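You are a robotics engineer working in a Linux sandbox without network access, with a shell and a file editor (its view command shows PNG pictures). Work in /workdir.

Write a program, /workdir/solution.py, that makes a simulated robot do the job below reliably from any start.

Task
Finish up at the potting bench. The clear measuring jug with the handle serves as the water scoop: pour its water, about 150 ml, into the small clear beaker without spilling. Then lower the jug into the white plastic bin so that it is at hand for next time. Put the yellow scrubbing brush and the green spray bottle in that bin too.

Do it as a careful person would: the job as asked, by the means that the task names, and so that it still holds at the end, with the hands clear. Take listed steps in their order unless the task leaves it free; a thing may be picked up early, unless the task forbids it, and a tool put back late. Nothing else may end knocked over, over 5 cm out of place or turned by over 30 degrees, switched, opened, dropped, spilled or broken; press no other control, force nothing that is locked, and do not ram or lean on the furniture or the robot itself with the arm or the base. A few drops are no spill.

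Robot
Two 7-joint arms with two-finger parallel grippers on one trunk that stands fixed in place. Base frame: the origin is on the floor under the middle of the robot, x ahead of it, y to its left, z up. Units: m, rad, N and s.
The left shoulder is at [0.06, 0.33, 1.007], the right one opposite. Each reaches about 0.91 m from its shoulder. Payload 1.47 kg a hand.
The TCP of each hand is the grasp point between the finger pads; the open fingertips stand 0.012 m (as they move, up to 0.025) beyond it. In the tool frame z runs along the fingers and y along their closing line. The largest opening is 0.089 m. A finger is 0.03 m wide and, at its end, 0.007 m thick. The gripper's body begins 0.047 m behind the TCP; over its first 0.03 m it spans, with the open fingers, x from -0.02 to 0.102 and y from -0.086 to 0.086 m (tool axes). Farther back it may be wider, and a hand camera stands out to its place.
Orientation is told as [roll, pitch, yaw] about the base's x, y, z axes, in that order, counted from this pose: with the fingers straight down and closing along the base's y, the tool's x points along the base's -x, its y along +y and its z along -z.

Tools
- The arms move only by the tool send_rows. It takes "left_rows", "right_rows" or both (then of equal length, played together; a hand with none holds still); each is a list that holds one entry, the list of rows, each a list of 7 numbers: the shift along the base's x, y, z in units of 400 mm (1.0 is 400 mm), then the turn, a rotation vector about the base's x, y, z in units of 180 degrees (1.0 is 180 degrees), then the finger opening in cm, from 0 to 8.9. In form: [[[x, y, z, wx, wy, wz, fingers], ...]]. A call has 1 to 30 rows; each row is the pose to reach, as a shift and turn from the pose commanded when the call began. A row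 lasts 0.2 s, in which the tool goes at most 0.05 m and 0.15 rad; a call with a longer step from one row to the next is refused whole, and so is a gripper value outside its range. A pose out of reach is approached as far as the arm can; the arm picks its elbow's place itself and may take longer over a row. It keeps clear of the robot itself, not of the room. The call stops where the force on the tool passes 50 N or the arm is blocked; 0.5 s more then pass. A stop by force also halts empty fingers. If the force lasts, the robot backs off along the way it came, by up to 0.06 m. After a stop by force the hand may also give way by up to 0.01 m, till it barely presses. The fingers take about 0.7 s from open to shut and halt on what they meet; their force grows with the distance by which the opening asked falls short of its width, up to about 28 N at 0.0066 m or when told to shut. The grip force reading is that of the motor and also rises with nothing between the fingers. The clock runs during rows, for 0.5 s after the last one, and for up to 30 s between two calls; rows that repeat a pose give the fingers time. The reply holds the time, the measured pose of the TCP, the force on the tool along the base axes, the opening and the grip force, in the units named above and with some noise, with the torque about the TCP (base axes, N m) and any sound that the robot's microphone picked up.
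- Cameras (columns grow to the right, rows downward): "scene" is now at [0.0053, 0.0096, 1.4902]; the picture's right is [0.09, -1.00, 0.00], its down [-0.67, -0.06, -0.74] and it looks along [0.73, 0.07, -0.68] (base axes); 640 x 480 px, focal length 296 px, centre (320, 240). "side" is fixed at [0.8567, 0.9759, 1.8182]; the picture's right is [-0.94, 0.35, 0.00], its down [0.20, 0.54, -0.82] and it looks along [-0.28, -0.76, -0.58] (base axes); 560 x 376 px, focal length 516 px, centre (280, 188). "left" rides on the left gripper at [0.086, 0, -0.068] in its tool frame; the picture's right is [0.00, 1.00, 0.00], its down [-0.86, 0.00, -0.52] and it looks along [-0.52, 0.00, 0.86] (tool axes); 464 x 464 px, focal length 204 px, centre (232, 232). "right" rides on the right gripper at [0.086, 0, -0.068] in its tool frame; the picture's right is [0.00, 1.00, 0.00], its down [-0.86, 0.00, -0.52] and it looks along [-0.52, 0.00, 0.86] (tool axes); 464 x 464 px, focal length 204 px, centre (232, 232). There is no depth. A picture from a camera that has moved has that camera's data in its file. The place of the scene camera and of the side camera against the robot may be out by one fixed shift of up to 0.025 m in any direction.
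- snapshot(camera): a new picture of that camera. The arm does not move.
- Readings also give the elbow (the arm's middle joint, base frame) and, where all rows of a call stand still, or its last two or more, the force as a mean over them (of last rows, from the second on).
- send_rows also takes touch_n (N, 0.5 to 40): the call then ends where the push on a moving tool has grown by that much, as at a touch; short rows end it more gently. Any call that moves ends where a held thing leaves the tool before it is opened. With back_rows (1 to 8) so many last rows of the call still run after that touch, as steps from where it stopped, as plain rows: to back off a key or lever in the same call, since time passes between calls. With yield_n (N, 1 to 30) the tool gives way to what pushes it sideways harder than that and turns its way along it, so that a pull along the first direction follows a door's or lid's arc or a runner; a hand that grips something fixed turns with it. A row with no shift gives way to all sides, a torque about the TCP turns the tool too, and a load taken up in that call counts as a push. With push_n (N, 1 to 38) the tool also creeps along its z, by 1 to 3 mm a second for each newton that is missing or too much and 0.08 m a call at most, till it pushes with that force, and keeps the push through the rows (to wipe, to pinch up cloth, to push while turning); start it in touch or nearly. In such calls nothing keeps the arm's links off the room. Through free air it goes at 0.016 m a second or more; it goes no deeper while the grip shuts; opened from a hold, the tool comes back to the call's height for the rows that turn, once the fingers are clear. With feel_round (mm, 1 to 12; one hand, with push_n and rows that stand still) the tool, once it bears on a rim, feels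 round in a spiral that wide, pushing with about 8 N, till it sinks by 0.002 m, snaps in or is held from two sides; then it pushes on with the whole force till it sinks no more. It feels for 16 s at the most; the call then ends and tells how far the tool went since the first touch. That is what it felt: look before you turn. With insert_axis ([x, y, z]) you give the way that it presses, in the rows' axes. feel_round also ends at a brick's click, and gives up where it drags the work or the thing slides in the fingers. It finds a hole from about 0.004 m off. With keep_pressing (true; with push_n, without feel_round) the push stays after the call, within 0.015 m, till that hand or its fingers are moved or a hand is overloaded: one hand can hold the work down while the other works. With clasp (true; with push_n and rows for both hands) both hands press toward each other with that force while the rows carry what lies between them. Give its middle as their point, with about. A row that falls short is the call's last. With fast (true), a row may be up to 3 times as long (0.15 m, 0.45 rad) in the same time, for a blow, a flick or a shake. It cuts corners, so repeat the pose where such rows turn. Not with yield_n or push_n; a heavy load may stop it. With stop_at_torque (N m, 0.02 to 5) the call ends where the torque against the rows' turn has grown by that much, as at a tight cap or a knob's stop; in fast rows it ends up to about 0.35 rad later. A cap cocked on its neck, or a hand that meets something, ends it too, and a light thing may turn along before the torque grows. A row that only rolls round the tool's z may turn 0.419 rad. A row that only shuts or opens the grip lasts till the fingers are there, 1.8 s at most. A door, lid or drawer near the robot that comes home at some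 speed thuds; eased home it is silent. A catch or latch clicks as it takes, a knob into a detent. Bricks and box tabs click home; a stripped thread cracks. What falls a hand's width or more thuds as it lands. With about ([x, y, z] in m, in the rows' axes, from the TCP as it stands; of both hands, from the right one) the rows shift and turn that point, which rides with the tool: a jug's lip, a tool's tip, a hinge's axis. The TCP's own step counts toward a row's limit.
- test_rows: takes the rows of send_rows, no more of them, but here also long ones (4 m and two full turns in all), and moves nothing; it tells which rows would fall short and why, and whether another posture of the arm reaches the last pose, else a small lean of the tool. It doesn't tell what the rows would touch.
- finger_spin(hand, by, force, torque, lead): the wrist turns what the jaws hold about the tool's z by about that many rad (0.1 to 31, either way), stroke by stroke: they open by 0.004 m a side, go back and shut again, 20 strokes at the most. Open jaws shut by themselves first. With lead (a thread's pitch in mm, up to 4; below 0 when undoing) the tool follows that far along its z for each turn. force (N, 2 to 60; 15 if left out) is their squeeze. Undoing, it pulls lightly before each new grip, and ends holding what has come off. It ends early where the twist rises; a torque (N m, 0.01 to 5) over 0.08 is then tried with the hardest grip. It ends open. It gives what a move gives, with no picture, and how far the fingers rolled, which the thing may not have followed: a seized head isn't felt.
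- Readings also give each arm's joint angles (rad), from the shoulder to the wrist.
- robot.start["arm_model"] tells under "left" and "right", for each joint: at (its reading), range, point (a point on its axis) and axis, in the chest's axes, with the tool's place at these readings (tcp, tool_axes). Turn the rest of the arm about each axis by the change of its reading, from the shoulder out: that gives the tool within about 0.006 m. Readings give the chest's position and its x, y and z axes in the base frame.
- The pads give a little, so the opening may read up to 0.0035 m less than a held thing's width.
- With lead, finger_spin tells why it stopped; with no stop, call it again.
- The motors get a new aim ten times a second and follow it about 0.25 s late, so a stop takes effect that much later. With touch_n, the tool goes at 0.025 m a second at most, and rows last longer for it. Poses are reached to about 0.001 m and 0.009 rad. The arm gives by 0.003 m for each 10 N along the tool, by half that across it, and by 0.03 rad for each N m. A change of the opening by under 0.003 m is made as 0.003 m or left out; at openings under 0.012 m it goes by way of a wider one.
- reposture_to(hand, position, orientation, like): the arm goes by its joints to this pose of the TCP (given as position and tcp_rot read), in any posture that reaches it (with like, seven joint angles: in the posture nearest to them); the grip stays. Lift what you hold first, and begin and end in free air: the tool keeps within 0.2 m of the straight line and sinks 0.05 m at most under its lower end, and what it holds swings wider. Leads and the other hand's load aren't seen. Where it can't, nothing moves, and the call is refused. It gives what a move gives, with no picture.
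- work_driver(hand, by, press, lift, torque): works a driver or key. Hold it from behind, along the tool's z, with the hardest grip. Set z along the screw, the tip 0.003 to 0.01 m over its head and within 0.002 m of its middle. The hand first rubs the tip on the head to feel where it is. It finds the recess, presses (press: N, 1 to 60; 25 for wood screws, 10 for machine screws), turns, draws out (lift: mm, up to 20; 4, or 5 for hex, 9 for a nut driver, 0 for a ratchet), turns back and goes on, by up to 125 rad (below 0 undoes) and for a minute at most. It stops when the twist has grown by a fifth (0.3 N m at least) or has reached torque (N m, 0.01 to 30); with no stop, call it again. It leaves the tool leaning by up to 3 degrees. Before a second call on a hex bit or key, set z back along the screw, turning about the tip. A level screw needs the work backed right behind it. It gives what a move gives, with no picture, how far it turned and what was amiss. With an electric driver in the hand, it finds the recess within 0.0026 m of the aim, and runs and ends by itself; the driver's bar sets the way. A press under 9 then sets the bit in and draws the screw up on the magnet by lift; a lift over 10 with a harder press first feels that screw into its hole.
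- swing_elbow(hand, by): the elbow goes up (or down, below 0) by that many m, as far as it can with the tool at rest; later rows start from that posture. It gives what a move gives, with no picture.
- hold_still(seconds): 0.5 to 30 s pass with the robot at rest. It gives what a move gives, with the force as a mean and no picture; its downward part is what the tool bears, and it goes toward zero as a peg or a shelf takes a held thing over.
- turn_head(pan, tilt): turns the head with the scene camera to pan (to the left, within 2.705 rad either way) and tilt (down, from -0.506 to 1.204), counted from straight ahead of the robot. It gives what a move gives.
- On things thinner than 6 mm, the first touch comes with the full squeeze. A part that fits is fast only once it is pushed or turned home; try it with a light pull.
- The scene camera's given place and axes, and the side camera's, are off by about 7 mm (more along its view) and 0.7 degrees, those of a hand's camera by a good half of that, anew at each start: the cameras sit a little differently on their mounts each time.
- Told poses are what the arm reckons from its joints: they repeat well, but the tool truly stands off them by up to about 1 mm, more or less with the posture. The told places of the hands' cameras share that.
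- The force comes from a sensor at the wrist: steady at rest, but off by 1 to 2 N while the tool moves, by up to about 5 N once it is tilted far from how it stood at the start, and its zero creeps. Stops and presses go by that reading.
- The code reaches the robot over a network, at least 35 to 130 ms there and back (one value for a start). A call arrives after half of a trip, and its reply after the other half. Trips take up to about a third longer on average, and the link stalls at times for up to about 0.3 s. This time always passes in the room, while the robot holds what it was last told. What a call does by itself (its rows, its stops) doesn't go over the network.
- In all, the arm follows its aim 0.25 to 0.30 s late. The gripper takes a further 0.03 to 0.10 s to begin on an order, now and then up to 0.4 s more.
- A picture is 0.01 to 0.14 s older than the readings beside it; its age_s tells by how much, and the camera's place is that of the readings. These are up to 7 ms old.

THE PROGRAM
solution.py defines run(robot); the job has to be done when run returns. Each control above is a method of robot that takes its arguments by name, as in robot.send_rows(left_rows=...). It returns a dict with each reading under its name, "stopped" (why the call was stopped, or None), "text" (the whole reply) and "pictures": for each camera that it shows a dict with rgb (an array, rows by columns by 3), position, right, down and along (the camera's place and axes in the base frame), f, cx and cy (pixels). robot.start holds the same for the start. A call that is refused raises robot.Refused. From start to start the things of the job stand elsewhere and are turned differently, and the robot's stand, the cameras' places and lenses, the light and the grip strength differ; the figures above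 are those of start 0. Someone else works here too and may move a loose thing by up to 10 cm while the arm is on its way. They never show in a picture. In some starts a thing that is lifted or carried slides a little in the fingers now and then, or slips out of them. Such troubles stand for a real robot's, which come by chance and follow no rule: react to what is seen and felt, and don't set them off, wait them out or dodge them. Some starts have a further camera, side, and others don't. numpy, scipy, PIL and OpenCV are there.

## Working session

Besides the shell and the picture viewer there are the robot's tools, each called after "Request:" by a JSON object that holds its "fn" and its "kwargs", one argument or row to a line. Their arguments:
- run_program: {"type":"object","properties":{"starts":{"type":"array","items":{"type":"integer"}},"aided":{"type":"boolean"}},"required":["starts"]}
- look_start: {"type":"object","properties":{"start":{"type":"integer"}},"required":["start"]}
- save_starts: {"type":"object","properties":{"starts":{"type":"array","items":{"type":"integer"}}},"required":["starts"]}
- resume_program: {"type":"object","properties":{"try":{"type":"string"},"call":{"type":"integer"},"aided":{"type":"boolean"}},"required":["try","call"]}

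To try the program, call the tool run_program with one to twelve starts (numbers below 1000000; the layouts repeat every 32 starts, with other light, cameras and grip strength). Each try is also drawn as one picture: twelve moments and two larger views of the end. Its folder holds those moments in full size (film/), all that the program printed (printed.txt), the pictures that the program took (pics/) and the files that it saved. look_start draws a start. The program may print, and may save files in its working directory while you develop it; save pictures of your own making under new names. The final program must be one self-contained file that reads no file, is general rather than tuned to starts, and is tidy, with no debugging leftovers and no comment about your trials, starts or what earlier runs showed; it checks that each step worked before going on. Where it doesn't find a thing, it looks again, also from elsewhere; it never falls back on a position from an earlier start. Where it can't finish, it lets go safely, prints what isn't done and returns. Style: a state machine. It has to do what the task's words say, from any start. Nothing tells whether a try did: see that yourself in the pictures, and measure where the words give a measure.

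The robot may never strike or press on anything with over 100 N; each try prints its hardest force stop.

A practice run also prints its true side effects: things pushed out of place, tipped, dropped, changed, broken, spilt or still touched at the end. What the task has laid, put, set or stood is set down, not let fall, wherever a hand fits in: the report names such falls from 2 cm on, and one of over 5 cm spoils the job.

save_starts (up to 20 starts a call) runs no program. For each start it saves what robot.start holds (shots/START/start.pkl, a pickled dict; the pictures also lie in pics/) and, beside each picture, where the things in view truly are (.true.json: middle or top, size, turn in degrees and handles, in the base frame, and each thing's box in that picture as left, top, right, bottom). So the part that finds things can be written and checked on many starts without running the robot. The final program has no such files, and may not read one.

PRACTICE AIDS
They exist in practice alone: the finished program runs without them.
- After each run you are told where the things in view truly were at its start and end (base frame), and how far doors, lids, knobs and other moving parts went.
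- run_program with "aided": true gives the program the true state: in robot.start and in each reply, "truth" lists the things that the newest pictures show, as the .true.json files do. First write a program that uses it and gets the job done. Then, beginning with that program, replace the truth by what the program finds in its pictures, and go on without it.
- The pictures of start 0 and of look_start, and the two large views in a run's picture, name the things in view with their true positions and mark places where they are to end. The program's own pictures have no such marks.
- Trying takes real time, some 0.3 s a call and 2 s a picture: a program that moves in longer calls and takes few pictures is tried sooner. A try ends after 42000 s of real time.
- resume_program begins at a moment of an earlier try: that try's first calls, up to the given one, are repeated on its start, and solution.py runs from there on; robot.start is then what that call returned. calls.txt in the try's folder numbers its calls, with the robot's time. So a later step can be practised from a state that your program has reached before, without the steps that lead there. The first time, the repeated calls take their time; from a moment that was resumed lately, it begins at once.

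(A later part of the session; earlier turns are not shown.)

```bash
cd /workdir && cat src/a_geometry.py src/e_body.py
```

```text
"""Potting bench: pour the jug's water into the beaker, then put jug, brush and spray bottle in the bin.

The things are found by fitting their known shapes to the camera pictures. Every move is first played
through on a model of the arm, to keep it within reach and clear of the room. A state machine (Job)
runs the steps, checks each one, and goes back to looking whenever a check fails.
"""
import itertools
from contextlib import suppress
from dataclasses import dataclass, field, replace

import cv2
import numpy as np
from scipy import ndimage
from scipy.spatial.transform import Rotation

BENCH = 0.90          # height of the bench top
BENCH_DEPTH = 0.60
BIN_FLOOR = 0.004     # thickness of the bin's floor
HANDS = ("left", "right")
rad = np.radians


# ---------------------------------------------------------------- poses (4 x 4, in batches)

def shift(x=0.0, y=0.0, z=0.0):
    xyz = np.stack(np.broadcast_arrays(x, y, z), -1)
    out = np.tile(np.eye(4), xyz.shape[:-1] + (1, 1))
    out[..., :3, 3] = xyz
    return out


def turn(vector):
    vector = np.asarray(vector, float)
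    out = np.tile(np.eye(4), vector.shape[:-1] + (1, 1))
    out[..., :3, :3] = Rotation.from_rotvec(vector.reshape(-1, 3)).as_matrix().reshape(vector.shape + (3,))
    return out


def turn_x(angle):
    return turn(np.multiply.outer(angle, (1, 0, 0)))


def turn_y(angle):
    return turn(np.multiply.outer(angle, (0, 1, 0)))


def turn_z(angle):
    return turn(np.multiply.outer(angle, (0, 0, 1)))


def place(x, y, z, yaw=0.0):
    return shift(x, y, z) @ turn_z(yaw)


def invert(pose):
    return np.linalg.inv(pose)


def carry_points(pose, points):
    return points @ np.swapaxes(pose[..., :3, :3], -1, -2) + pose[..., None, :3, 3]


def difference(start, end):
    """The shift and the rotation vector, in base axes, that lead from one pose to another."""
    spin = end[..., :3, :3] @ np.swapaxes(start[..., :3, :3], -1, -2)
    vector = Rotation.from_matrix(spin.reshape(-1, 3, 3)).as_rotvec().reshape(spin.shape[:-1])
    return end[..., :3, 3] - start[..., :3, 3], vector


def advance(start, move, spin):
    out = turn(spin) @ start
    out[..., :3, 3] = start[..., :3, 3] + move
    return out


def has_moved(before, now, distance, angle):
    move, spin = difference(before, now)
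    return length(move) > distance or length(spin) > angle


def yaw_of(pose):
    return np.arctan2(pose[..., 1, 0], pose[..., 0, 0])


def tilt_of(pose):
    return np.arccos(np.clip(pose[..., 2, 2], -1, 1))


def has_fallen(pose):
    return tilt_of(pose) > rad(40)


def wrap(angle):
    return (angle + np.pi) % (2 * np.pi) - np.pi


def length(vector):
    return np.linalg.norm(vector, axis=-1)


def combinations(*values):
    return np.array(list(itertools.product(*values)), float).T


FINGERS_DOWN = turn_y(np.pi)


# ---------------------------------------------------------------- the things' shapes

def ring(z, a, b=None, count=16, x=0.0):
    angle = np.linspace(0, 2 * np.pi, count, endpoint=False)
    return np.c_[x + a * np.cos(angle), (b or a) * np.sin(angle), np.full(count, z)]


def prism(outline, half_width):
    """An outline in the xz plane, drawn out along y."""
    return np.array([(x, side * half_width, z) for x, z in outline for side in (-1, 1)])


def rod(start, end, radius):
    ball = np.vstack([ring(radius * np.sin(a), radius * np.cos(a), count=8) for a in rad([-65, -25, 0, 25, 65])])
    return np.vstack([ball + start, ball + end])


def line(corners, step):
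    """Evenly spaced points along a chain of corners."""
    corners = np.asarray(corners, float)
    run = np.r_[0, np.cumsum(length(np.diff(corners, axis=0)))]
    at = np.linspace(0, run[-1], int(run[-1] / step) + 2)
    return np.stack([np.interp(at, run, column) for column in corners.T], -1)


def thin_out(points, count):
    chosen = [int(np.argmax(length(points - points.mean(0))))]
    distance = length(points - points[chosen[0]])
    while len(chosen) < count:
        chosen.append(int(np.argmax(distance)))
        distance = np.minimum(distance, length(points - points[chosen[-1]]))
    return points[chosen]


def hull_points(parts, count):
    """Points spread over a body that is made of convex parts."""
    between = [(part[:, None] * share + part[None] * (1 - share)).reshape(-1, 3)
               for part in parts for share in (0.25, 0.5)]
    return thin_out(np.vstack(between), count)


@dataclass
class Shape:
    """A kind of thing. Its frame stands in the middle of its foot, z up."""
    label: str
    height: float
    solids: list                                  # for clearance: (middle, half sizes, corner radius)
    points: np.ndarray = None                     # for clearance when it is carried
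    parts: list = field(default_factory=list)     # what it looks like: (colour, corners of a convex part)
    falls: list = field(default_factory=list)     # the attitudes in which it may lie after a fall

    @property
    def middle(self):
        return np.array([[0, 0, self.height / 2]])

    def lowest(self, poses):
        return (poses[..., 2, :3] @ self.points.T).min(-1) + poses[..., 2, 3]

    def lying(self):
        """Its poses after a fall, with its middle over the origin."""
        poses = [attitude @ shift(z=-self.height / 2) for attitude in self.falls]
        return [shift(z=-self.lowest(pose)) @ pose for pose in poses]


JUG_HEIGHT, JUG_RIM, JUG_FOOT = 0.145, 0.0593, 0.0495
JUG_LIP = np.array([-0.0715, 0.0, 0.143])
BEAKER_HEIGHT, BEAKER_RIM = 0.095, 0.0345
BIN_HALF, BIN_HEIGHT = np.array([0.15, 0.18]), 0.10


def jug_rim():
    """The rim, from the lip round to the lip. The handle is at +x."""
    angle = rad(np.linspace(138, 0, 24))
    spout = [JUG_LIP, (-0.0703, 0.005, 0.143), (-0.0660, 0.0125, 0.1435), (-0.056, 0.0255, 0.1445)]
    half = np.vstack([spout, np.c_[JUG_RIM * np.cos(angle), JUG_RIM * np.sin(angle), np.full(24, JUG_HEIGHT)]])
    return np.vstack([half, half[-2::-1] * (1, -1, 1)])


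JUG_HANDLE = np.array([(0.059, 0, 0.131), (0.082, 0, 0.131), (0.092, 0, 0.126), (0.096, 0, 0.115), (0.093, 0, 0.026)])


def jug_shape():
    wall = [ring(z, JUG_FOOT + (JUG_RIM - JUG_FOOT) * z / JUG_HEIGHT) for z in (0, 0.035, 0.07, 0.105)]
    points = np.vstack(wall + [line(jug_rim(), 0.02), line(JUG_HANDLE + (0.005, 0, 0), 0.02)])
    solids = [((0, 0, 0.0725), (0.06, 0.06, 0.0725), 0.06), ((0.015, 0, 0.08), (0.087, 0.012, 0.065), 0.005)]
    falls = [turn_x(side * rad(86)) @ turn_z(-side * rad(26)) for side in (-1, 1)]
    return Shape("jug", JUG_HEIGHT, solids, points, [], falls)


def brush_shape():
    half = [(-0.0815, 0.012), (-0.074, 0.023), (0.038, 0.0315), (0.058, 0.024), (0.0815, 0.004)]
    block = np.array([(x, side * y, z) for x, y in half for side in (-1, 1) for z in (0.022, 0.036)])
    bar = [(-0.066, 0, 0.040), (-0.062, 0, 0.060), (-0.048, 0, 0.072), (0.030, 0, 0.072), (0.046, 0, 0.060),
           (0.054, 0, 0.040)]
    parts = [block] + [rod(a, b, 0.012) for a, b in zip(bar, bar[1:])]
    points = hull_points([np.vstack([block, block * (0.97, 0.95, 0)])] + parts[1:], 70)
    solids = [((0, 0, 0.018), (0.082, 0.032, 0.018), 0.015), ((-0.008, 0, 0.06), (0.072, 0.012, 0.024), 0.01)]
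    return Shape("brush", 0.084, solids, points, [("yellow", part) for part in parts], turn_x(rad([-110, 110])))


def bottle_shape():
    """The nozzle and the trigger are at -x."""
    body = np.vstack([ring(0, 0.038, 0.023), ring(0.008, 0.041, 0.026), ring(0.06, 0.041, 0.026)])
    shoulder = np.vstack([ring(0.07, 0.041, 0.026), ring(0.085, 0.037, 0.024), ring(0.13, 0.0135)])
    neck = np.vstack([ring(0.13, 0.0135), ring(0.152, 0.0135)])
    collar = np.vstack([ring(0.152, 0.0165), ring(0.172, 0.0165), ring(0.186, 0.013)])
    trigger = prism([(-0.034, 0.194), (-0.042, 0.194), (-0.047, 0.168), (-0.045, 0.149), (-0.04, 0.149)], 0.0045)
    nozzle = prism([(-0.057, 0.204), (-0.057, 0.221), (-0.044, 0.221), (-0.044, 0.204)], 0.0085)
    head = prism([(-0.043, 0.224), (0.022, 0.222), (0.033, 0.214), (0.036, 0.187), (-0.015, 0.19),
                  (-0.043, 0.198)], 0.012)
    tail = prism([(0.033, 0.214), (0.041, 0.179), (0.036, 0.177), (0.02, 0.187)], 0.012)
    parts = [("printed", body), ("green", shoulder), ("green", neck), ("orange", collar), ("orange", trigger),
             ("orange", nozzle), ("white", head), ("white", tail)]
    solids = [((0, 0, 0.05), (0.042, 0.027, 0.05), 0.022), ((0, 0, 0.125), (0.028, 0.02, 0.025), 0.018),
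              ((-0.0075, 0, 0.187), (0.05, 0.016, 0.038), 0.005)]
    points = hull_points([part for _, part in parts], 70)
    return Shape("spray bottle", 0.225, solids, points, parts, turn_x(rad([-95, 95])))


def bin_shape():
    (a, b), h = BIN_HALF, BIN_HEIGHT / 2
    walls = [((side * (a - 0.003), 0, h), (0.003, b, h), 0.0) for side in (-1, 1)]
    walls += [((0, side * (b - 0.003), h), (a, 0.003, h), 0.0) for side in (-1, 1)]
    edges = [line([(a, b, z), (-a, b, z), (-a, -b, z), (a, -b, z), (a, b, z)], 0.04) for z in (0, BIN_HEIGHT)]
    return Shape("bin", BIN_HEIGHT, walls, np.vstack(edges), [("white", np.vstack(edges))])


def beaker_shape():
    points = np.vstack([ring(0, BEAKER_RIM), ring(BEAKER_HEIGHT, BEAKER_RIM)])
    solids = [((0, 0, BEAKER_HEIGHT / 2), (0.037, 0.037, BEAKER_HEIGHT / 2), 0.037)]
    return Shape("beaker", BEAKER_HEIGHT, solids, points)


SHAPES = {"bin": bin_shape(), "brush": brush_shape(), "bottle": bottle_shape(), "jug": jug_shape(),
          "beaker": beaker_shape()}


def solids_at(name, pose):
    return [(pose @ shift(*middle), np.array(half), radius) for middle, half, radius in SHAPES[name].solids]


def box_solid(low, high):
    low, high = np.array(low, float), np.array(high, float)
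    return shift(*(low + high) / 2), (high - low) / 2, 0.0


def post_solid(middle, radius, half_height):
    return shift(*middle), np.array([radius, radius, half_height]), radius


def clearance(points, radii, solids, horizon=0.06):
    """The least gap between each set of balls (sets, balls, 3) and the solids, up to the horizon."""
    least = np.full(len(points), horizon, np.float32)
    points = points.astype(np.float32)
    middle = (points.max(1) + points.min(1)) / 2
    spread = length(points.max(1) - middle) + np.max(radii)

    def distance(at, pose, half, radius):
        local = np.abs((at - pose[:3, 3].astype(np.float32)) @ pose[:3, :3].astype(np.float32))
        x, y = local[..., 0] - np.float32(half[0] - radius), local[..., 1] - np.float32(half[1] - radius)
        side = np.hypot(np.maximum(x, 0), np.maximum(y, 0)) + np.minimum(np.maximum(x, y), 0) - np.float32(radius)
        top = local[..., 2] - np.float32(half[2])
        return np.hypot(np.maximum(side, 0), np.maximum(top, 0)) + np.minimum(np.maximum(side, top), 0)

    for solid in solids:
        near = distance(middle, *solid) - spread < least
        if near.any():
            least[near] = np.minimum(least[near], (distance(points[near], *solid) - radii).min(1))
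    return least


@dataclass
class World:
    """What is known of the room: the bench's edges, the things' poses, and patches of low clutter."""
    front: float
    right_end: float
    things: dict
    clutter: list

    @property
    def wall(self):
        return self.front + BENCH_DEPTH

    def bench(self):
        return box_solid((self.front, self.right_end, 0.0), (self.wall, 3.0, BENCH))

    def obstacles(self, without=None):
        solids = [box_solid((self.wall, -3.0, 0.0), (self.wall + 1, 3.0, 3.0))] + self.clutter
        for name, pose in self.things.items():
            if name != without:
                solids += solids_at(name, pose)
        return solids

    def moved(self, name, pose):
        return replace(self, things={**self.things, name: pose})

    def without(self, name):
        return replace(self, things={other: pose for other, pose in self.things.items() if other != name})

    def within_walls(self, name, poses, leeway=0.0):
        """Whether the thing, at these poses, reaches below the bin's rim, and only inside the bin."""
        local = carry_points(invert(self.things["bin"]) @ poses, SHAPES[name].points)
        low, inside = local[..., 2] < BIN_HEIGHT, (np.abs(local[..., :2]) < BIN_HALF + leeway).all(-1)
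        return low.any(-1) & (inside | ~low).all(-1)

    def in_bin(self, name):
        return name in self.things and bool(self.within_walls(name, self.things[name], 0.012))


# ---------------------------------------------------------------- driving the robot

class Trouble(Exception):
    """A step did not go as it should."""


class Body:
    """The robot's controls, with the latest readings."""

    def __init__(self, robot):
        self.robot = robot
        self.readings = dict(robot.start)
        self.arms = {hand: Arm(robot.start, hand) for hand in HANDS}
        self.fingers = {hand: self.width(hand) for hand in HANDS}     # the opening last asked for

    def call(self, control, **arguments):
        try:
            reply = getattr(self.robot, control)(**arguments)
        except self.robot.Refused as refusal:
            raise Trouble(f"{control} was refused: {refusal}") from refusal
        self.readings.update(reply)
        return reply

    def tool(self, hand):
        pose = shift(*self.readings[hand + "_position"])
        pose[:3, :3] = Rotation.from_euler("xyz", self.readings[hand + "_tcp_rot"]).as_matrix()
        return pose @ FINGERS_DOWN

    def joints(self, hand):
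        return np.array(self.readings[hand + "_joint angles"])

    def width(self, hand):
        return self.readings[hand + "_width"]

    def load(self, hand):
        """The downward force on the hand at rest. Only differences at one attitude of the tool mean much."""
        return -self.call("hold_still", seconds=1.0)[hand + "_mean force"][2]

    def send(self, hand, poses, **options):
        """One call that leads through the poses, a row for each. Returns why it stopped, if it did."""
        move, spin = difference(self.tool(hand), np.array(poses))
        rows = np.c_[move / 0.4, spin / np.pi, np.full(len(poses), min(100 * self.fingers[hand], 8.9))]
        return self.call("send_rows", **{hand + "_rows": [rows.tolist()]}, **options)["stopped"]

    def rows_to(self, hand, route, pace, twist):
        poses, start = [], self.tool(hand)
        for end in route:
            move, spin = difference(start, end)
            count = int(max(length(move) / pace, length(spin) / twist)) + 1
            poses += [advance(start, move * k / count, spin * k / count) for k in range(1, count + 1)]
            start = end
        return poses

    def follow(self, hand, route, pace=0.03, twist=0.1, **options):
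        """Moves in straight lines through the route's poses. Pace (m) and twist (rad) are the steps of a row."""
        poses = self.rows_to(hand, route, pace, twist)
        for part in np.array_split(poses, -(-len(poses) // 29)):
            stopped = self.send(hand, self.rows_to(hand, part[:1], 0.045, 0.14)[-2:] + list(part[1:]), **options)
            if not stopped and has_moved(self.tool(hand), part[-1], 0.004, 0.04):
                stopped = self.send(hand, self.rows_to(hand, part[-1:], pace / 2, twist / 2)[:30], **options)
            if stopped:
                raise Trouble(f"the {hand} hand was stopped: {stopped}")
            if has_moved(self.tool(hand), part[-1], 0.012, 0.08):
                raise Trouble(f"the {hand} hand fell short")

    def lower_until_borne(self, hand, depth):
        """Goes straight down, gently, until something takes the load off the hand or stops it twice at one height."""
        hanging, lowest, last_touch = self.load(hand), shift(z=-depth) @ self.tool(hand), np.inf
        for _ in range(12):
            stopped = self.send(hand, self.rows_to(hand, [lowest], 0.002, 0.1)[:30], touch_n=3.5)
            if stopped and "blocked" in stopped:
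                break
            if stopped:
                self.send(hand, [shift(z=-0.0012) @ self.tool(hand)])
                if hanging - self.load(hand) > 1.5 or last_touch - self.tool(hand)[2, 3] < 0.0008:
                    return
                last_touch = self.tool(hand)[2, 3]
            if self.tool(hand)[2, 3] < lowest[2, 3] + 0.002:
                break
        raise Trouble(f"nothing took the load off the {hand} hand")

    def set_fingers(self, hand, opening):
        self.fingers[hand] = opening
        self.send(hand, [self.tool(hand)])
        self.call("hold_still", seconds=0.5)
        return self.width(hand)

    def swing(self, hand, joints):
        """Goes to a posture by the joints. A call that is refused, or ends in another posture, is repeated."""
        tool = self.arms[hand].forward(joints[None])[0][0]
        angles = Rotation.from_matrix((tool @ invert(FINGERS_DOWN))[:3, :3]).as_euler("xyz")
        for _ in range(3):
            with suppress(Trouble):
                reply = self.call("reposture_to", hand=hand, position=tool[:3, 3].tolist(),
                                  orientation=angles.tolist(), like=joints.tolist())
                if reply["stopped"] or np.abs(self.joints(hand) - joints).max() < 0.5:
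                    break
        if has_moved(self.tool(hand), tool, 0.015, 0.1):
            raise Trouble(f"the {hand} arm did not get to its posture")

    def picture(self, camera):
        return self.call("snapshot", camera=camera)["pictures"][camera]
```

```bash
cd /workdir && cat src/c_plan.py src/z_slide.py
```

```text
# ---------------------------------------------------------------- ways to grip

@dataclass
class Grip:
    tool: np.ndarray       # the tool's pose in the thing's frame
    way_out: np.ndarray    # the direction, in the thing's frame, from which the hand comes
    opening: float         # of the fingers, before and after
    width: float           # what they read when shut on it
    cost: float
    catches: bool          # whether the thing, if it slides, comes to rest on the fingers
    high_cost: float       # what comes on top if the thing is to be lifted over the bin's rim with it

    def backed_off(self, distance):
        return shift(*self.way_out * distance) @ self.tool

    def leaving(self, hold):
        """The open hand's way out. To get from under what rests on it, it first goes back to where it gripped."""
        first = self.tool if self.catches else hold
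        return np.array([first, shift(*self.way_out * HOVER) @ first])


def make_grip(tool, opening, width, cost, rise=0.0, catches=False, high_cost=0.0):
    way_out = (0, 0, rise) - tool[:3, 2]
    return Grip(tool, way_out / length(way_out), opening, width, cost, catches, high_cost)


def jug_grip(around, lean, side, cost):
    """A deep pinch of the wall. It holds far more twist than a pinch of the narrow handle."""
    depth = 0.111 + 0.023 * lean
    at = shift(0.048 + 0.066 * depth, side * 0.0065 * np.sin(lean), depth)
    tool = turn_z(around) @ at @ turn_y(rad(5)) @ turn_z(side * np.pi / 2) @ turn_y(lean) @ FINGERS_DOWN
    return make_grip(tool, 0.044, 0.007, cost, rise=0.7)


def pouring_grips():
    """Beside the handle, leaning toward the spout, so that the hand's camera has the lip in view."""
    return [jug_grip(-side * rad(around), rad(lean), side, 0.01 * abs(around - 75) + 0.02 * abs(lean - 30))
            for side in (-1, 1) for around in (50, 75, 100) for lean in (25, 35, 45)]


def jug_grips():
    return [jug_grip(rad(way * around), rad(lean), side, 0.01 * abs(lean - 25))
            for way in (-1, 1) for around in (45, 80, 115) for side in (-1, 1) for lean in (5, 25, 45)]


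def brush_grips():
    """By its handle, or by the edge of its block if it lies on its side."""
    grips = []
    for end, lean, roll in itertools.product((0, np.pi), (-15, 0, 15, 30, 45), (0, -18, 18)):
        tool = place(-0.006, 0, 0.070, end) @ turn_x(rad(roll)) @ turn_y(rad(lean)) @ FINGERS_DOWN
        grips.append(make_grip(tool, HALF_OPEN, 0.0255, 0.015 * abs(lean - 10) + 0.15 * abs(roll), rise=0.5))
    for side, end, lean in itertools.product((-1, 1), (0, np.pi), (0, 20, 40)):
        edge = shift(-0.005, side * 0.026, 0.017) @ turn_x(-side * rad(95))
        grips.append(make_grip(edge @ turn_z(end) @ turn_y(rad(lean)) @ FINGERS_DOWN, 0.06, 0.036, 2.0))
    return grips


def bottle_grips():
    """By the collar, where the head catches on the fingers if it slides, or by the head. All spare the trigger."""
    grips = []
    angles = [(25, 78), (45, 78), *itertools.product((65, 85, 100), (66, 78))]
    for side, (around, lean) in itertools.product((-1, 1), angles):
        height = 0.152 - 0.0006 * (78 - lean)
        tool = place(0, 0, height, side * rad(around)) @ turn_y(rad(lean)) @ FINGERS_DOWN @ shift(z=-0.01)
        cost = 0.015 * around + 0.1 * max(around - 85, 0) + 0.05 * (78 - lean)
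        grips.append(make_grip(tool, HALF_OPEN if around < 50 else 0.046, 0.032, cost, catches=True))
    for end, lean in itertools.product((0, np.pi), rad([-15, 0, 20, 40, 55, 70, 82])):
        x, z = -0.018 * np.sin(lean) * bool(end), 0.184 + 0.025 * np.cos(lean) + 0.015 * abs(np.sin(lean))
        tool = place(x, 0, z, end) @ turn_y(lean) @ FINGERS_DOWN
        grips.append(make_grip(tool, HALF_OPEN, 0.024, 3.5, rise=0.3, high_cost=16.0))
    return grips


def raising_grips():
    """For a bottle that lies on its side: by the collar, with the fingertips just clear of the bench."""
    return [make_grip(place(0, 0, 0.157, side * np.pi / 2) @ turn_y(rad(lean)) @ FINGERS_DOWN @ shift(z=-back),
                      0.046, 0.032, 0.05 * abs(90 - lean))
            for side in (-1, 1) for lean, back in ((90, 0.012), (76, 0.015), (103, 0.013))]


# ---------------------------------------------------------------- planning

HOVER, CLOSE_BY = 0.13, 0.06      # how far from its grip the hand stops to look
FARTHEST_BACK = -0.75             # of the shoulder's second joint, in a posture that is reached by the joints
USUAL_COST, REGRIP_COST, LYING_COST = 5.0, 8.0, 14.0      # of stowing a thing, and what comes on top
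FAILED_COST = 2.5                 # of a grip, for each time that it has come to nothing
EASY_REACH = 0.60                 # from a shoulder, for a thing that lies on the bench
LAST_DROP = 0.035                 # how far over its spot a thing is when it starts straight down
# Heights of a carried thing's foot over the bench, each with its cost.
OVER_BENCH = ((0.045, 0.0), (0.125, 2.5))
OVER_RIM = ((0.122, 2.2), (0.142, 0.7), (0.185, 1.1))
# The lip during the pour: the jug's tilt in degrees, how far short of the beaker's middle, how high over its rim.
POUR_PATH = np.array([(20, 0.05, 0.085), (45, 0.028, 0.042), (62, 0.016, 0.019), (78, 0.016, 0.012),
                      (100, 0.012, 0.012)])
POUR_PATH[:, 0] = rad(POUR_PATH[:, 0])


def pouring_pose(beaker, heading, extra, tilt):
    """The jug's pose at a tilt. Its handle points along the heading; the lip is raised by the extra height."""
    back, up = (np.interp(tilt, POUR_PATH[:, 0], POUR_PATH[:, i]) for i in (1, 2))
    over = place(beaker[0, 3], beaker[1, 3], BENCH + BEAKER_HEIGHT + extra, heading)
    return over @ shift(back, 0, up) @ turn_y(-tilt) @ shift(*-JUG_LIP)


def gap_cost(gap):
    return 5 * np.maximum(1 - gap / 0.03, 0) ** 2


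def cell_of(poses, size=0.03):
    """A number that is the same for poses close together."""
    return (np.round(poses[:, :2, 3] / size) @ (1000, 10) + np.round(yaw_of(poses) / rad(60))).astype(int)


class Plans:
    """Alternatives that are played through together: arrays with one entry for each."""

    def __init__(self, **columns):
        self.__dict__.update(columns)

    def __len__(self):
        return len(self.cost)

    def __getitem__(self, index):
        return Plans(**{name: column[index] for name, column in vars(self).items()})

    def branch(self, **options):
        """Each alternative once with each of the options."""
        count = len(next(iter(options.values())))
        out = self[np.repeat(np.arange(len(self)), count)]
        vars(out).update({name: np.asarray(values)[np.tile(np.arange(count), len(self))]
                          for name, values in options.items()})
        return out

    def best(self, count, kinds=None, guess=0.0):
        """The cheapest ones, but spread over the kinds."""
        cost = self.cost + guess
        order = np.argsort(cost)
        if kinds is not None:
            seen = {}
            rank = [next(seen.setdefault(kind, itertools.count())) for kind in kinds[order].tolist()]
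            order = order[np.argsort(cost[order] + 0.7 * np.array(rank), kind="stable")]
        return self[order[:count]]


class Planner:
    """Plays moves through for one arm and one thing, in a world with the other arm at rest.

    A tight planner is content with narrower gaps, tries more grips, and rights a tilted thing only on its way.
    """

    def __init__(self, arm, world, other_arm, name=None, tight=False):
        self.arm, self.world, self.name, self.tight = arm, world, name, tight
        self.margin, self.breadth = (0.002, 4) if tight else (0.006, 1)
        self.around = world.obstacles(without=name) + other_arm + [arm.column()]
        self.room = self.around + [world.bench()] + arm.trunk()
        self.elbow_room = world.obstacles(without=name) + [world.bench()]
        self.target = solids_at(name, world.things[name]) if name in world.things else []

    def hand_gap(self, tools, solids):
        return clearance(carry_points(tools, HAND_BALLS[:, :3]), HAND_BALLS[:, 3], solids)

    def gap(self, joints, grip=None, standing=False):
        """The least gap to the room, of the arm and of the thing held with the grip."""
        tool, links = self.arm.balls(joints)
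        gap = np.min([self.hand_gap(tool, self.room),
                      clearance(links, LINK_RADII, self.room + (self.target if standing else [])),
                      clearance(links[:, -1:], ELBOW_REACH, self.elbow_room)], 0)
        if grip is not None:
            gap = np.minimum(gap, clearance(carry_points(tool @ invert(grip), SHAPES[self.name].points), 0.0,
                                            self.around))
        return gap

    def stretch(self, tools):
        """How far the arm must stretch at the least for these poses: 0 at ease, 1 at its full length."""
        wrist = tools[..., :3, 3] - 0.247 * tools[..., :3, 2] - self.arm.shoulder
        along = np.sum(wrist * tools[..., :3, 2], -1)
        across = np.sqrt(np.maximum(np.sum(wrist ** 2, -1) - along ** 2, 0))
        return np.maximum(np.hypot(along, across - 0.076) - 0.55, 0) / 0.095

    def play(self, plans, route, holding=False, standing=False):
        """Follows each route (alternatives, poses, 4, 4) in straight lines; keeps and prices those that work."""
        good = self.stretch(route).max(1) < 1
        plans, route = plans[good], route[good]
        if not len(plans):
            return plans
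        joints, grips = plans.joints.copy(), plans.grip if holding else None
        first_gap = self.gap(joints, grips, standing)
        least_gap = np.minimum(self.margin, first_gap - 0.002)     # what starts out closer may not get closer still
        least_room = np.minimum(0.07, self.arm.joint_room(joints) - 0.02)
        gap, room, travel = np.full(len(plans), 1.0), np.full(len(plans), 1.0), np.zeros(len(plans))
        route = np.concatenate([self.arm.forward(joints)[0][:, None], route], 1)
        alive = np.ones(len(plans), bool)
        for leg in range(route.shape[1] - 1):
            move, spin = difference(route[:, leg], route[:, leg + 1])
            steps = np.ceil(np.maximum(length(move) / 0.02, length(spin) / 0.12) + 1e-6)
            for step in range(1, int(steps.max()) + 1):
                now = np.flatnonzero(alive & (steps >= step))
                if not len(now):
                    break
                share = (step / steps[now])[:, None]
                target = advance(route[now, leg], share * move[now], share * spin[now])
                change, _ = self.arm.correction(joints[now], target)
                rest, error = self.arm.correction(joints[now] + change, target)
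                joints[now] += change + rest
                travel[now] += length(change)
                gap[now] = np.minimum(gap[now], self.gap(joints[now], grips[now] if holding else None, standing))
                room[now] = np.minimum(room[now], self.arm.joint_room(joints[now]))
                alive[now] = ((error < 0.008) & (np.abs(change).max(1) < 0.45) & (gap[now] > least_gap[now])
                              & (room[now] > least_room[now]))
        plans.joints = joints
        plans.cost = plans.cost + 0.15 * travel + gap_cost(gap) + 4 * np.maximum(1 - room / 0.4, 0) ** 2
        return plans[alive]

    def swing_gap(self, start, end):
        """The least gap on the way from postures to postures by the joints."""
        share = np.linspace(0, 1, 25)[1:, None, None]
        joints = (start + share * (end - start)).reshape(-1, 7)
        gap = np.minimum(self.gap(joints, standing=True), self.hand_gap(self.arm.forward(joints)[0], self.target))
        return gap.reshape(24, -1).min(0)

    def raised(self, joints):
        """The same postures with the shoulder drawn back, which lifts the hand."""
        joints = joints.copy()
        joints[..., 1] = np.clip(FARTHEST_BACK, joints[..., 1] - 0.45, joints[..., 1])
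        return joints

    def swings(self, start, ends):
        """For each end posture, the postures to pass on a clear way to it, or None."""
        start = np.tile(start, (len(ends), 1))
        ways = [None] * len(ends)
        for stops in ([], [self.raised(ends)], [self.raised(start), self.raised(ends)]):
            todo = np.flatnonzero([way is None for way in ways])
            if len(todo):
                chain = [posture[todo] for posture in [start, *stops, ends]]
                gap = np.min([self.swing_gap(a, b) for a, b in zip(chain, chain[1:])], 0)
                need = np.minimum(0.04, np.minimum(self.gap(chain[0], standing=True),
                                                   self.gap(chain[-1], standing=True)) - 0.005)
                for k in np.flatnonzero(gap > np.maximum(need, 0.0)):
                    ways[todo[k]] = [posture[k] for posture in chain[1:]]
        return ways

    def takes(self, grips, start, count=40):
        """Ways to come from the start posture and grip the thing where it stands."""
        pose, count = self.world.things[self.name], count * self.breadth
        tools = np.array([grip.tool for grip in grips])
        index, joints = self.arm.postures(pose @ tools)
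        plans = Plans(choice=index, grip=tools[index], joints=joints, gripping=joints.copy(),
                      cost=np.array([grip.cost for grip in grips])[index] + 0.2 * np.abs(joints[:, 2]))
        if len(plans):
            plans = plans[self.gap(joints, standing=True) > self.margin]
        hovers = pose @ np.array([grip.backed_off(HOVER) for grip in grips])
        plans = self.play(plans, hovers[plans.choice, None], standing=True)
        plans = plans[plans.joints[:, 1] > FARTHEST_BACK]
        plans = plans.best(2 * count, plans.choice)
        plans.hover, plans.joints = plans.joints, plans.gripping
        plans = plans[np.array([way is not None for way in self.swings(start, plans.hover)], bool)]
        plans.leaving = np.array([grip.leaving(grip.tool) for grip in grips])[plans.choice]
        return plans.best(count, plans.choice)

    def attitudes(self, start, goal, shares):
        """The thing's tilt on the way, without its yaw and with its lowest point at zero: (count, shares, 4, 4)."""
        first, last = (difference(turn_z(yaw_of(pose)), pose)[1][:, None] @ turn_z(yaw_of(pose))[:, :3, :3]
                       * (has_fallen(pose) | self.tight)[:, None, None] for pose in (start, goal))
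        tilted = turn(first + shares[:, None] * (last - first))
        return shift(z=-SHAPES[self.name].lowest(tilted)) @ tilted

    def carries(self, plans, heights, shorts, count):
        """Adds the carry to each alternative's goal: up, over while turning either way round, and down.

        The high part may end short of the goal, which saves reach. The most promising are played through.
        """
        if not len(plans):
            return plans
        shares = np.linspace(0, 1, 4)
        plans.start = self.arm.forward(plans.joints)[0] @ invert(plans.grip)
        plans.tilted_grips = self.attitudes(plans.start, plans.goal, shares) @ plans.grip[:, None]
        level, short, long_way = combinations(range(len(heights)), shorts, (0, 1))
        height, height_cost = np.array(heights)[level.astype(int)].T
        plans = plans.branch(height=height, height_cost=height_cost, short=short, long_way=long_way > 0)
        swing = wrap(yaw_of(plans.goal) - yaw_of(plans.start))
        plans.swing = np.where(plans.long_way, swing - np.copysign(2 * np.pi, swing), swing)
        plans = plans[np.abs(plans.swing) < 4.5]
        first, last = (plans.start @ plans.grip)[:, None, :2, 3], (plans.goal @ plans.grip)[:, None, :2, 3]
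        outward = last - self.arm.shoulder[:2]
        last = last - plans.short[:, None, None] * outward / length(outward)[..., None]
        yaws = yaw_of(plans.start)[:, None] + shares * plans.swing[:, None]
        over = place(0, 0, BENCH + plans.height[:, None], yaws) @ plans.tilted_grips
        over[..., :2, 3] = first + shares[:, None] * (last - first)
        down = np.stack([shift(z=plans.last_drop) @ plans.goal, plans.goal], 1) @ plans.grip[:, None]
        plans.route = np.concatenate([over, down], 1)
        over_edge = self.world.front + 0.04 - (plans.route @ invert(plans.grip)[:, None])[..., 0, 3].min(1)
        plans.cost = plans.cost + plans.height_cost + 8 * plans.short + 30 * np.maximum(over_edge, 0)
        stretch = self.stretch(plans.route).max(1)
        guess = (0.4 * np.abs(plans.swing) + 3 * stretch ** 2)[stretch < 1]
        plans = plans[stretch < 1]
        plans = plans.best(count, plans.kind * 10 + np.round(50 * plans.height), guess)
        return self.play(plans, plans.route, holding=True)

    def hand_fits(self, plans, poses):
        """The alternatives in which hand, wrist and thing are clear and in reach with the thing at these poses."""
        tools = poses @ plans.grip
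        balls = np.vstack([HAND_BALLS, WRIST_BALLS])
        good = self.stretch(tools) < 1
        if good.any():
            good[good] = clearance(carry_points(tools[good], balls[:, :3]), balls[:, 3], self.room) > self.margin
        return good

    def thing_gap(self, poses):
        return clearance(carry_points(poses, SHAPES[self.name].points), 0.0, self.around)

    def pours(self, plans, count=8):
        """Adds the carry to the beaker and the pour, which ends where it began."""
        beaker = self.world.things["beaker"]
        heading, extra = combinations(rad(np.arange(0, 360, 15)), (0.0, 0.012))
        free = np.all([self.thing_gap(pouring_pose(beaker, heading, extra, tilt)) > 0.006
                       for tilt in POUR_PATH[:, 0]], 0)
        if not (free.any() and len(plans)):
            return plans[:0]
        plans = plans.branch(heading=heading[free], extra=extra[free], last_drop=np.zeros(free.sum()))
        plans.cost = plans.cost + 200 * plans.extra
        for tilt in POUR_PATH[::-1, 0]:
            plans.goal = pouring_pose(beaker, plans.heading, plans.extra, tilt)
            plans = plans[self.hand_fits(plans, plans.goal)]
        plans.kind = plans.choice * 100 + np.round(plans.heading / rad(30))
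        plans = self.carries(plans, OVER_BENCH, (0.0,), 1200)
        if not len(plans):
            return plans
        plans.at_beaker = plans.joints
        route = [pouring_pose(beaker, plans.heading, plans.extra, tilt) @ plans.grip for tilt in POUR_PATH[:, 0]]
        plans = self.play(plans, np.stack(route, 1), holding=True)
        plans.joints = plans.at_beaker
        return self.priced_to_the_bin(plans.best(count, plans.choice))

    def priced_to_the_bin(self, pours):
        """The pours, best first, with the cost of stowing the jug afterwards: at once, or after a new grip."""
        pours.number = np.arange(len(pours))
        stows, costs = self.stows(pours), pours.cost + REGRIP_COST
        if len(stows):
            np.minimum.at(costs, stows.number, stows.cost)
        pours.cost = costs
        return pours.best(len(pours))

    def sets_down(self, plans, spots, costs, heights, shorts):
        """Adds the carry to one of the spots (poses of the thing), and the way out of the open hand."""
        if not (len(plans) and len(spots)):
            return plans[:0]
        plans = plans.branch(goal=spots, spot_cost=costs, kind=cell_of(spots),
                             last_drop=np.full(len(spots), LAST_DROP))
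        plans.cost = plans.cost + plans.spot_cost
        plans = plans[self.hand_fits(plans, plans.goal)]
        plans = self.carries(plans.best(6000, plans.kind), heights, shorts, 1500)
        if not len(plans):
            return plans
        plans = self.play(plans, plans.goal[:, None] @ plans.leaving)
        return plans.best(200, plans.kind)

    def stows(self, plans):
        """Adds the carry to a free spot in the bin. Only what has fallen over may be laid there."""
        x, y, yaw = combinations(np.linspace(-0.11, 0.11, 15), np.linspace(-0.14, 0.14, 19), np.arange(12) * rad(30))
        spots = self.world.things["bin"] @ place(x, y, BIN_FLOOR, yaw)
        if has_fallen(self.world.things[self.name]):
            spots = np.vstack([spots] + [spots @ attitude for attitude in SHAPES[self.name].lying()])
        spots = spots[self.world.within_walls(self.name, spots)]
        spots = spots[self.thing_gap(spots) > self.margin + 0.006] if len(spots) else spots
        return self.sets_down(plans, spots, LYING_COST * has_fallen(spots), OVER_RIM, (0.0, 0.05))

    def stands_up(self, plans):
        """Adds the move that raises a lying thing to a stand, while its foot bears on the bench and may slide."""
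        pose, shares = self.world.things[self.name], np.linspace(0, 1, 9)[1:]
        x, y, swing = combinations((-0.24, -0.16, -0.08, 0, 0.08), np.linspace(-0.16, 0.16, 5),
                                   rad(np.arange(-150, 151, 30)))[..., None]
        paths = place(pose[0, 3] + shares * x, pose[1, 3] + shares * y, BENCH + BIN_FLOOR,
                      yaw_of(pose) + shares * swing) @ self.attitudes(pose[None], np.eye(4)[None], shares)
        effort = (8 * np.hypot(x, y) + 0.5 * np.abs(swing))[:, 0] + 25 * self.near_edge(paths[:, -1, :2, 3])
        plans = plans.branch(path=paths, goal=paths[:, -1], effort=effort)
        plans.cost, plans.route = plans.cost + plans.effort, plans.path @ plans.grip[:, None]
        plans = self.play(plans, plans.route, holding=True)
        return self.play(plans, plans.goal[:, None] @ plans.leaving) if len(plans) else plans

    def near_edge(self, spots):
        """By how much these spots (x, y) are too near the bench's edge for a thing that may topple."""
        return np.maximum(0.2 - np.min(spots - (self.world.front, self.world.right_end), 1), 0)

    def low_moves(self, plans):
        """Adds a straight carry close over the bench, to where a fall from higher up would do little harm."""
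        tool = self.arm.forward(plans.joints)[0][0]
        thing = tool @ invert(plans.grip[0])
        x, y = combinations(*[np.linspace(-0.24, 0.24, 17)] * 2)
        moves = shift(x, y, BENCH + OVER_BENCH[0][0] - SHAPES[self.name].lowest(thing))
        middles = carry_points(moves @ thing, SHAPES[self.name].middle)[:, 0, :2]
        on_beaker = 0.2 - length(middles - self.world.things.get("beaker", np.eye(4))[:2, 3])
        out_of_reach = length(np.abs(middles) - np.abs(self.arm.shoulder[:2])) - EASY_REACH
        plans = plans.branch(via=moves @ tool)
        harm = self.near_edge(middles) + np.maximum(on_beaker, 0) + np.maximum(out_of_reach, 0)
        plans.cost = plans.cost + 25 * harm + 4 * np.hypot(x, y)
        return self.play(plans, plans.via[:, None], holding=True).best(6)

    def shifts(self, plans, handy):
        """Adds the carry to a free spot on the bench, if possible near the handy place."""
        x, y, yaw = combinations(self.world.front + np.arange(0.08, 0.45, 0.04), np.arange(-0.44, 0.5, 0.04),
                                 rad(np.arange(0, 360, 30)))
        spots = place(x, y, BENCH, yaw)
        points = carry_points(spots, SHAPES[self.name].points)
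        gap = self.thing_gap(spots)
        on_bench = points[..., 0].min(1) > self.world.front + 0.01
        free = on_bench & (gap > 0.025) & ~self.world.within_walls(self.name, spots)
        costs = 12 * length(spots[:, :2, 3] - handy) + 30 * (0.06 - gap)
        return self.sets_down(plans, spots[free], costs[free], OVER_BENCH, (0.0,))




def run(robot):
    import json
    exp = json.load(open("/workdir/exp.json"))
    np.set_printoptions(precision=3, suppress=True, linewidth=200)
    job = Job(robot); body = job.body
    job.begin(); job.survey(); job.stowed = {"jug", "brush"}; job.times_emptied, job.water_out = 1, 1.5
    dice = np.random.default_rng(int(abs(body.joints("left")).sum() * 1e4))
    def angle(g): return abs(round(np.degrees(np.arctan2(-g.tool[1, 2], -g.tool[0, 2]))))
    def truth(label, look=True):
        hand = job.errand.hand if job.errand else "left"
        r = body.call("snapshot", camera=hand); t = next((x for x in r.get("truth") or [] if x["name"] == "plant mister"), None)
        print(f"   {label} t={body.readings['time_s']:.0f} w={1000*body.width(hand):.0f}", t and (t["centre"], "yaw", t["yaw"], "tilt", t.get("tilt"), "foot", t.get("foot_top_z")), "F", body.readings[hand + "_contact_force"])
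    wants = exp["angles"]; done = 0
    for trial in range(exp["trials"] * 2):
        if done >= exp["trials"]: break
        want, nxt = wants[done % len(wants)], wants[(done + 1) % len(wants)]
        try:
            job.errand = None; job.errands_begun["bottle"] = 1; job.tight = False; job.given_up = {}
            if "bottle" not in job.world.things: break
            if has_fallen(job.world.things["bottle"]):
                state = job.choose()
                if job.errand is None: break
                inject = False
            else:
                best = None
                for inject in (True, False):
                    for hand in HANDS:
                        grips = [g for g in job.grips["bottle"] if not inject or (g.catches and angle(g) == want)]
                        p = job.planner(hand, "bottle"); takes = p.takes(grips, job.lookout[hand], 8)
                        ways = p.shifts(takes, (0.6, 0.22 * p.arm.outward))
                        if len(ways):
                            off = np.abs(np.abs(np.degrees(wrap(yaw_of(ways.goal) - np.pi))) - (nxt if inject else want))
                            k = np.argmin(ways.cost + 0.1 * off); c = ways.cost[k] + 0.1 * off[k]
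                            if best is None or c < best[0]: best = (c, Errand("bottle", hand, grips[ways.choice[k]], ways.hover[k], ways.goal[k]))
                    if best: break
                if not best: print("no way"); break
                job.errand = best[1]; state = job.approach
            e = job.errand; print(f"trial {done} around {angle(e.grip)} {e.hand} inject {inject}")
            injected = not inject
            for _ in range(30):
                name = state.__name__
                if name in ("survey", "choose"): break
                try:
                    if name == "bring" and not injected:
                        injected = True; done += 1
                        body.follow(e.hand, [shift(z=0.02) @ body.tool(e.hand)], pace=0.01)
                        T = body.tool(e.hand); step = np.r_[dice.normal(0, 0.008, 2), 0] - 0.008 * T[:3, 2] * (1, 1, 0)
                        n = int(dice.integers(1, 4)); wide = dice.choice([3.55, 3.7])
                        rows = [[*(step * k / 0.4), 0, 0, 0, wide if 1 < k <= 1 + n else 0] for k in range(1, 7)]
                        body.call("send_rows", **{e.hand + "_rows": [rows]}); body.set_fingers(e.hand, 0.0)
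                        truth("slid"); job.check_hold()
                        m, s = difference(e.grip.tool, e.hold); P = job.world.things["bottle"]
                        print("   est", np.round(1000 * m), np.round(np.degrees(s)), carry_points(P, np.array([[-0.0075, 0, 0.1125]]))[0], round(np.degrees(yaw_of(P))), round(np.degrees(tilt_of(P))))
                        if e.has_slid and dice.random() < 0.5: state = job.put_back; continue
                    if name == "check_place": truth("left")
                    state = state()
                except Trouble as trouble:
                    print(f"   Trouble in {name}: {str(trouble)[:90]}"); state = job.recover
            if job.errand is None or job.errand.hold is None and "bottle" not in job.world.things or name == "survey" and has_fallen(job.world.things["bottle"]) or "Trouble" in locals():
                job.survey()
        except Trouble as trouble:
            print("broken", trouble); job.let_go(); job.survey()
    job.let_go()
```

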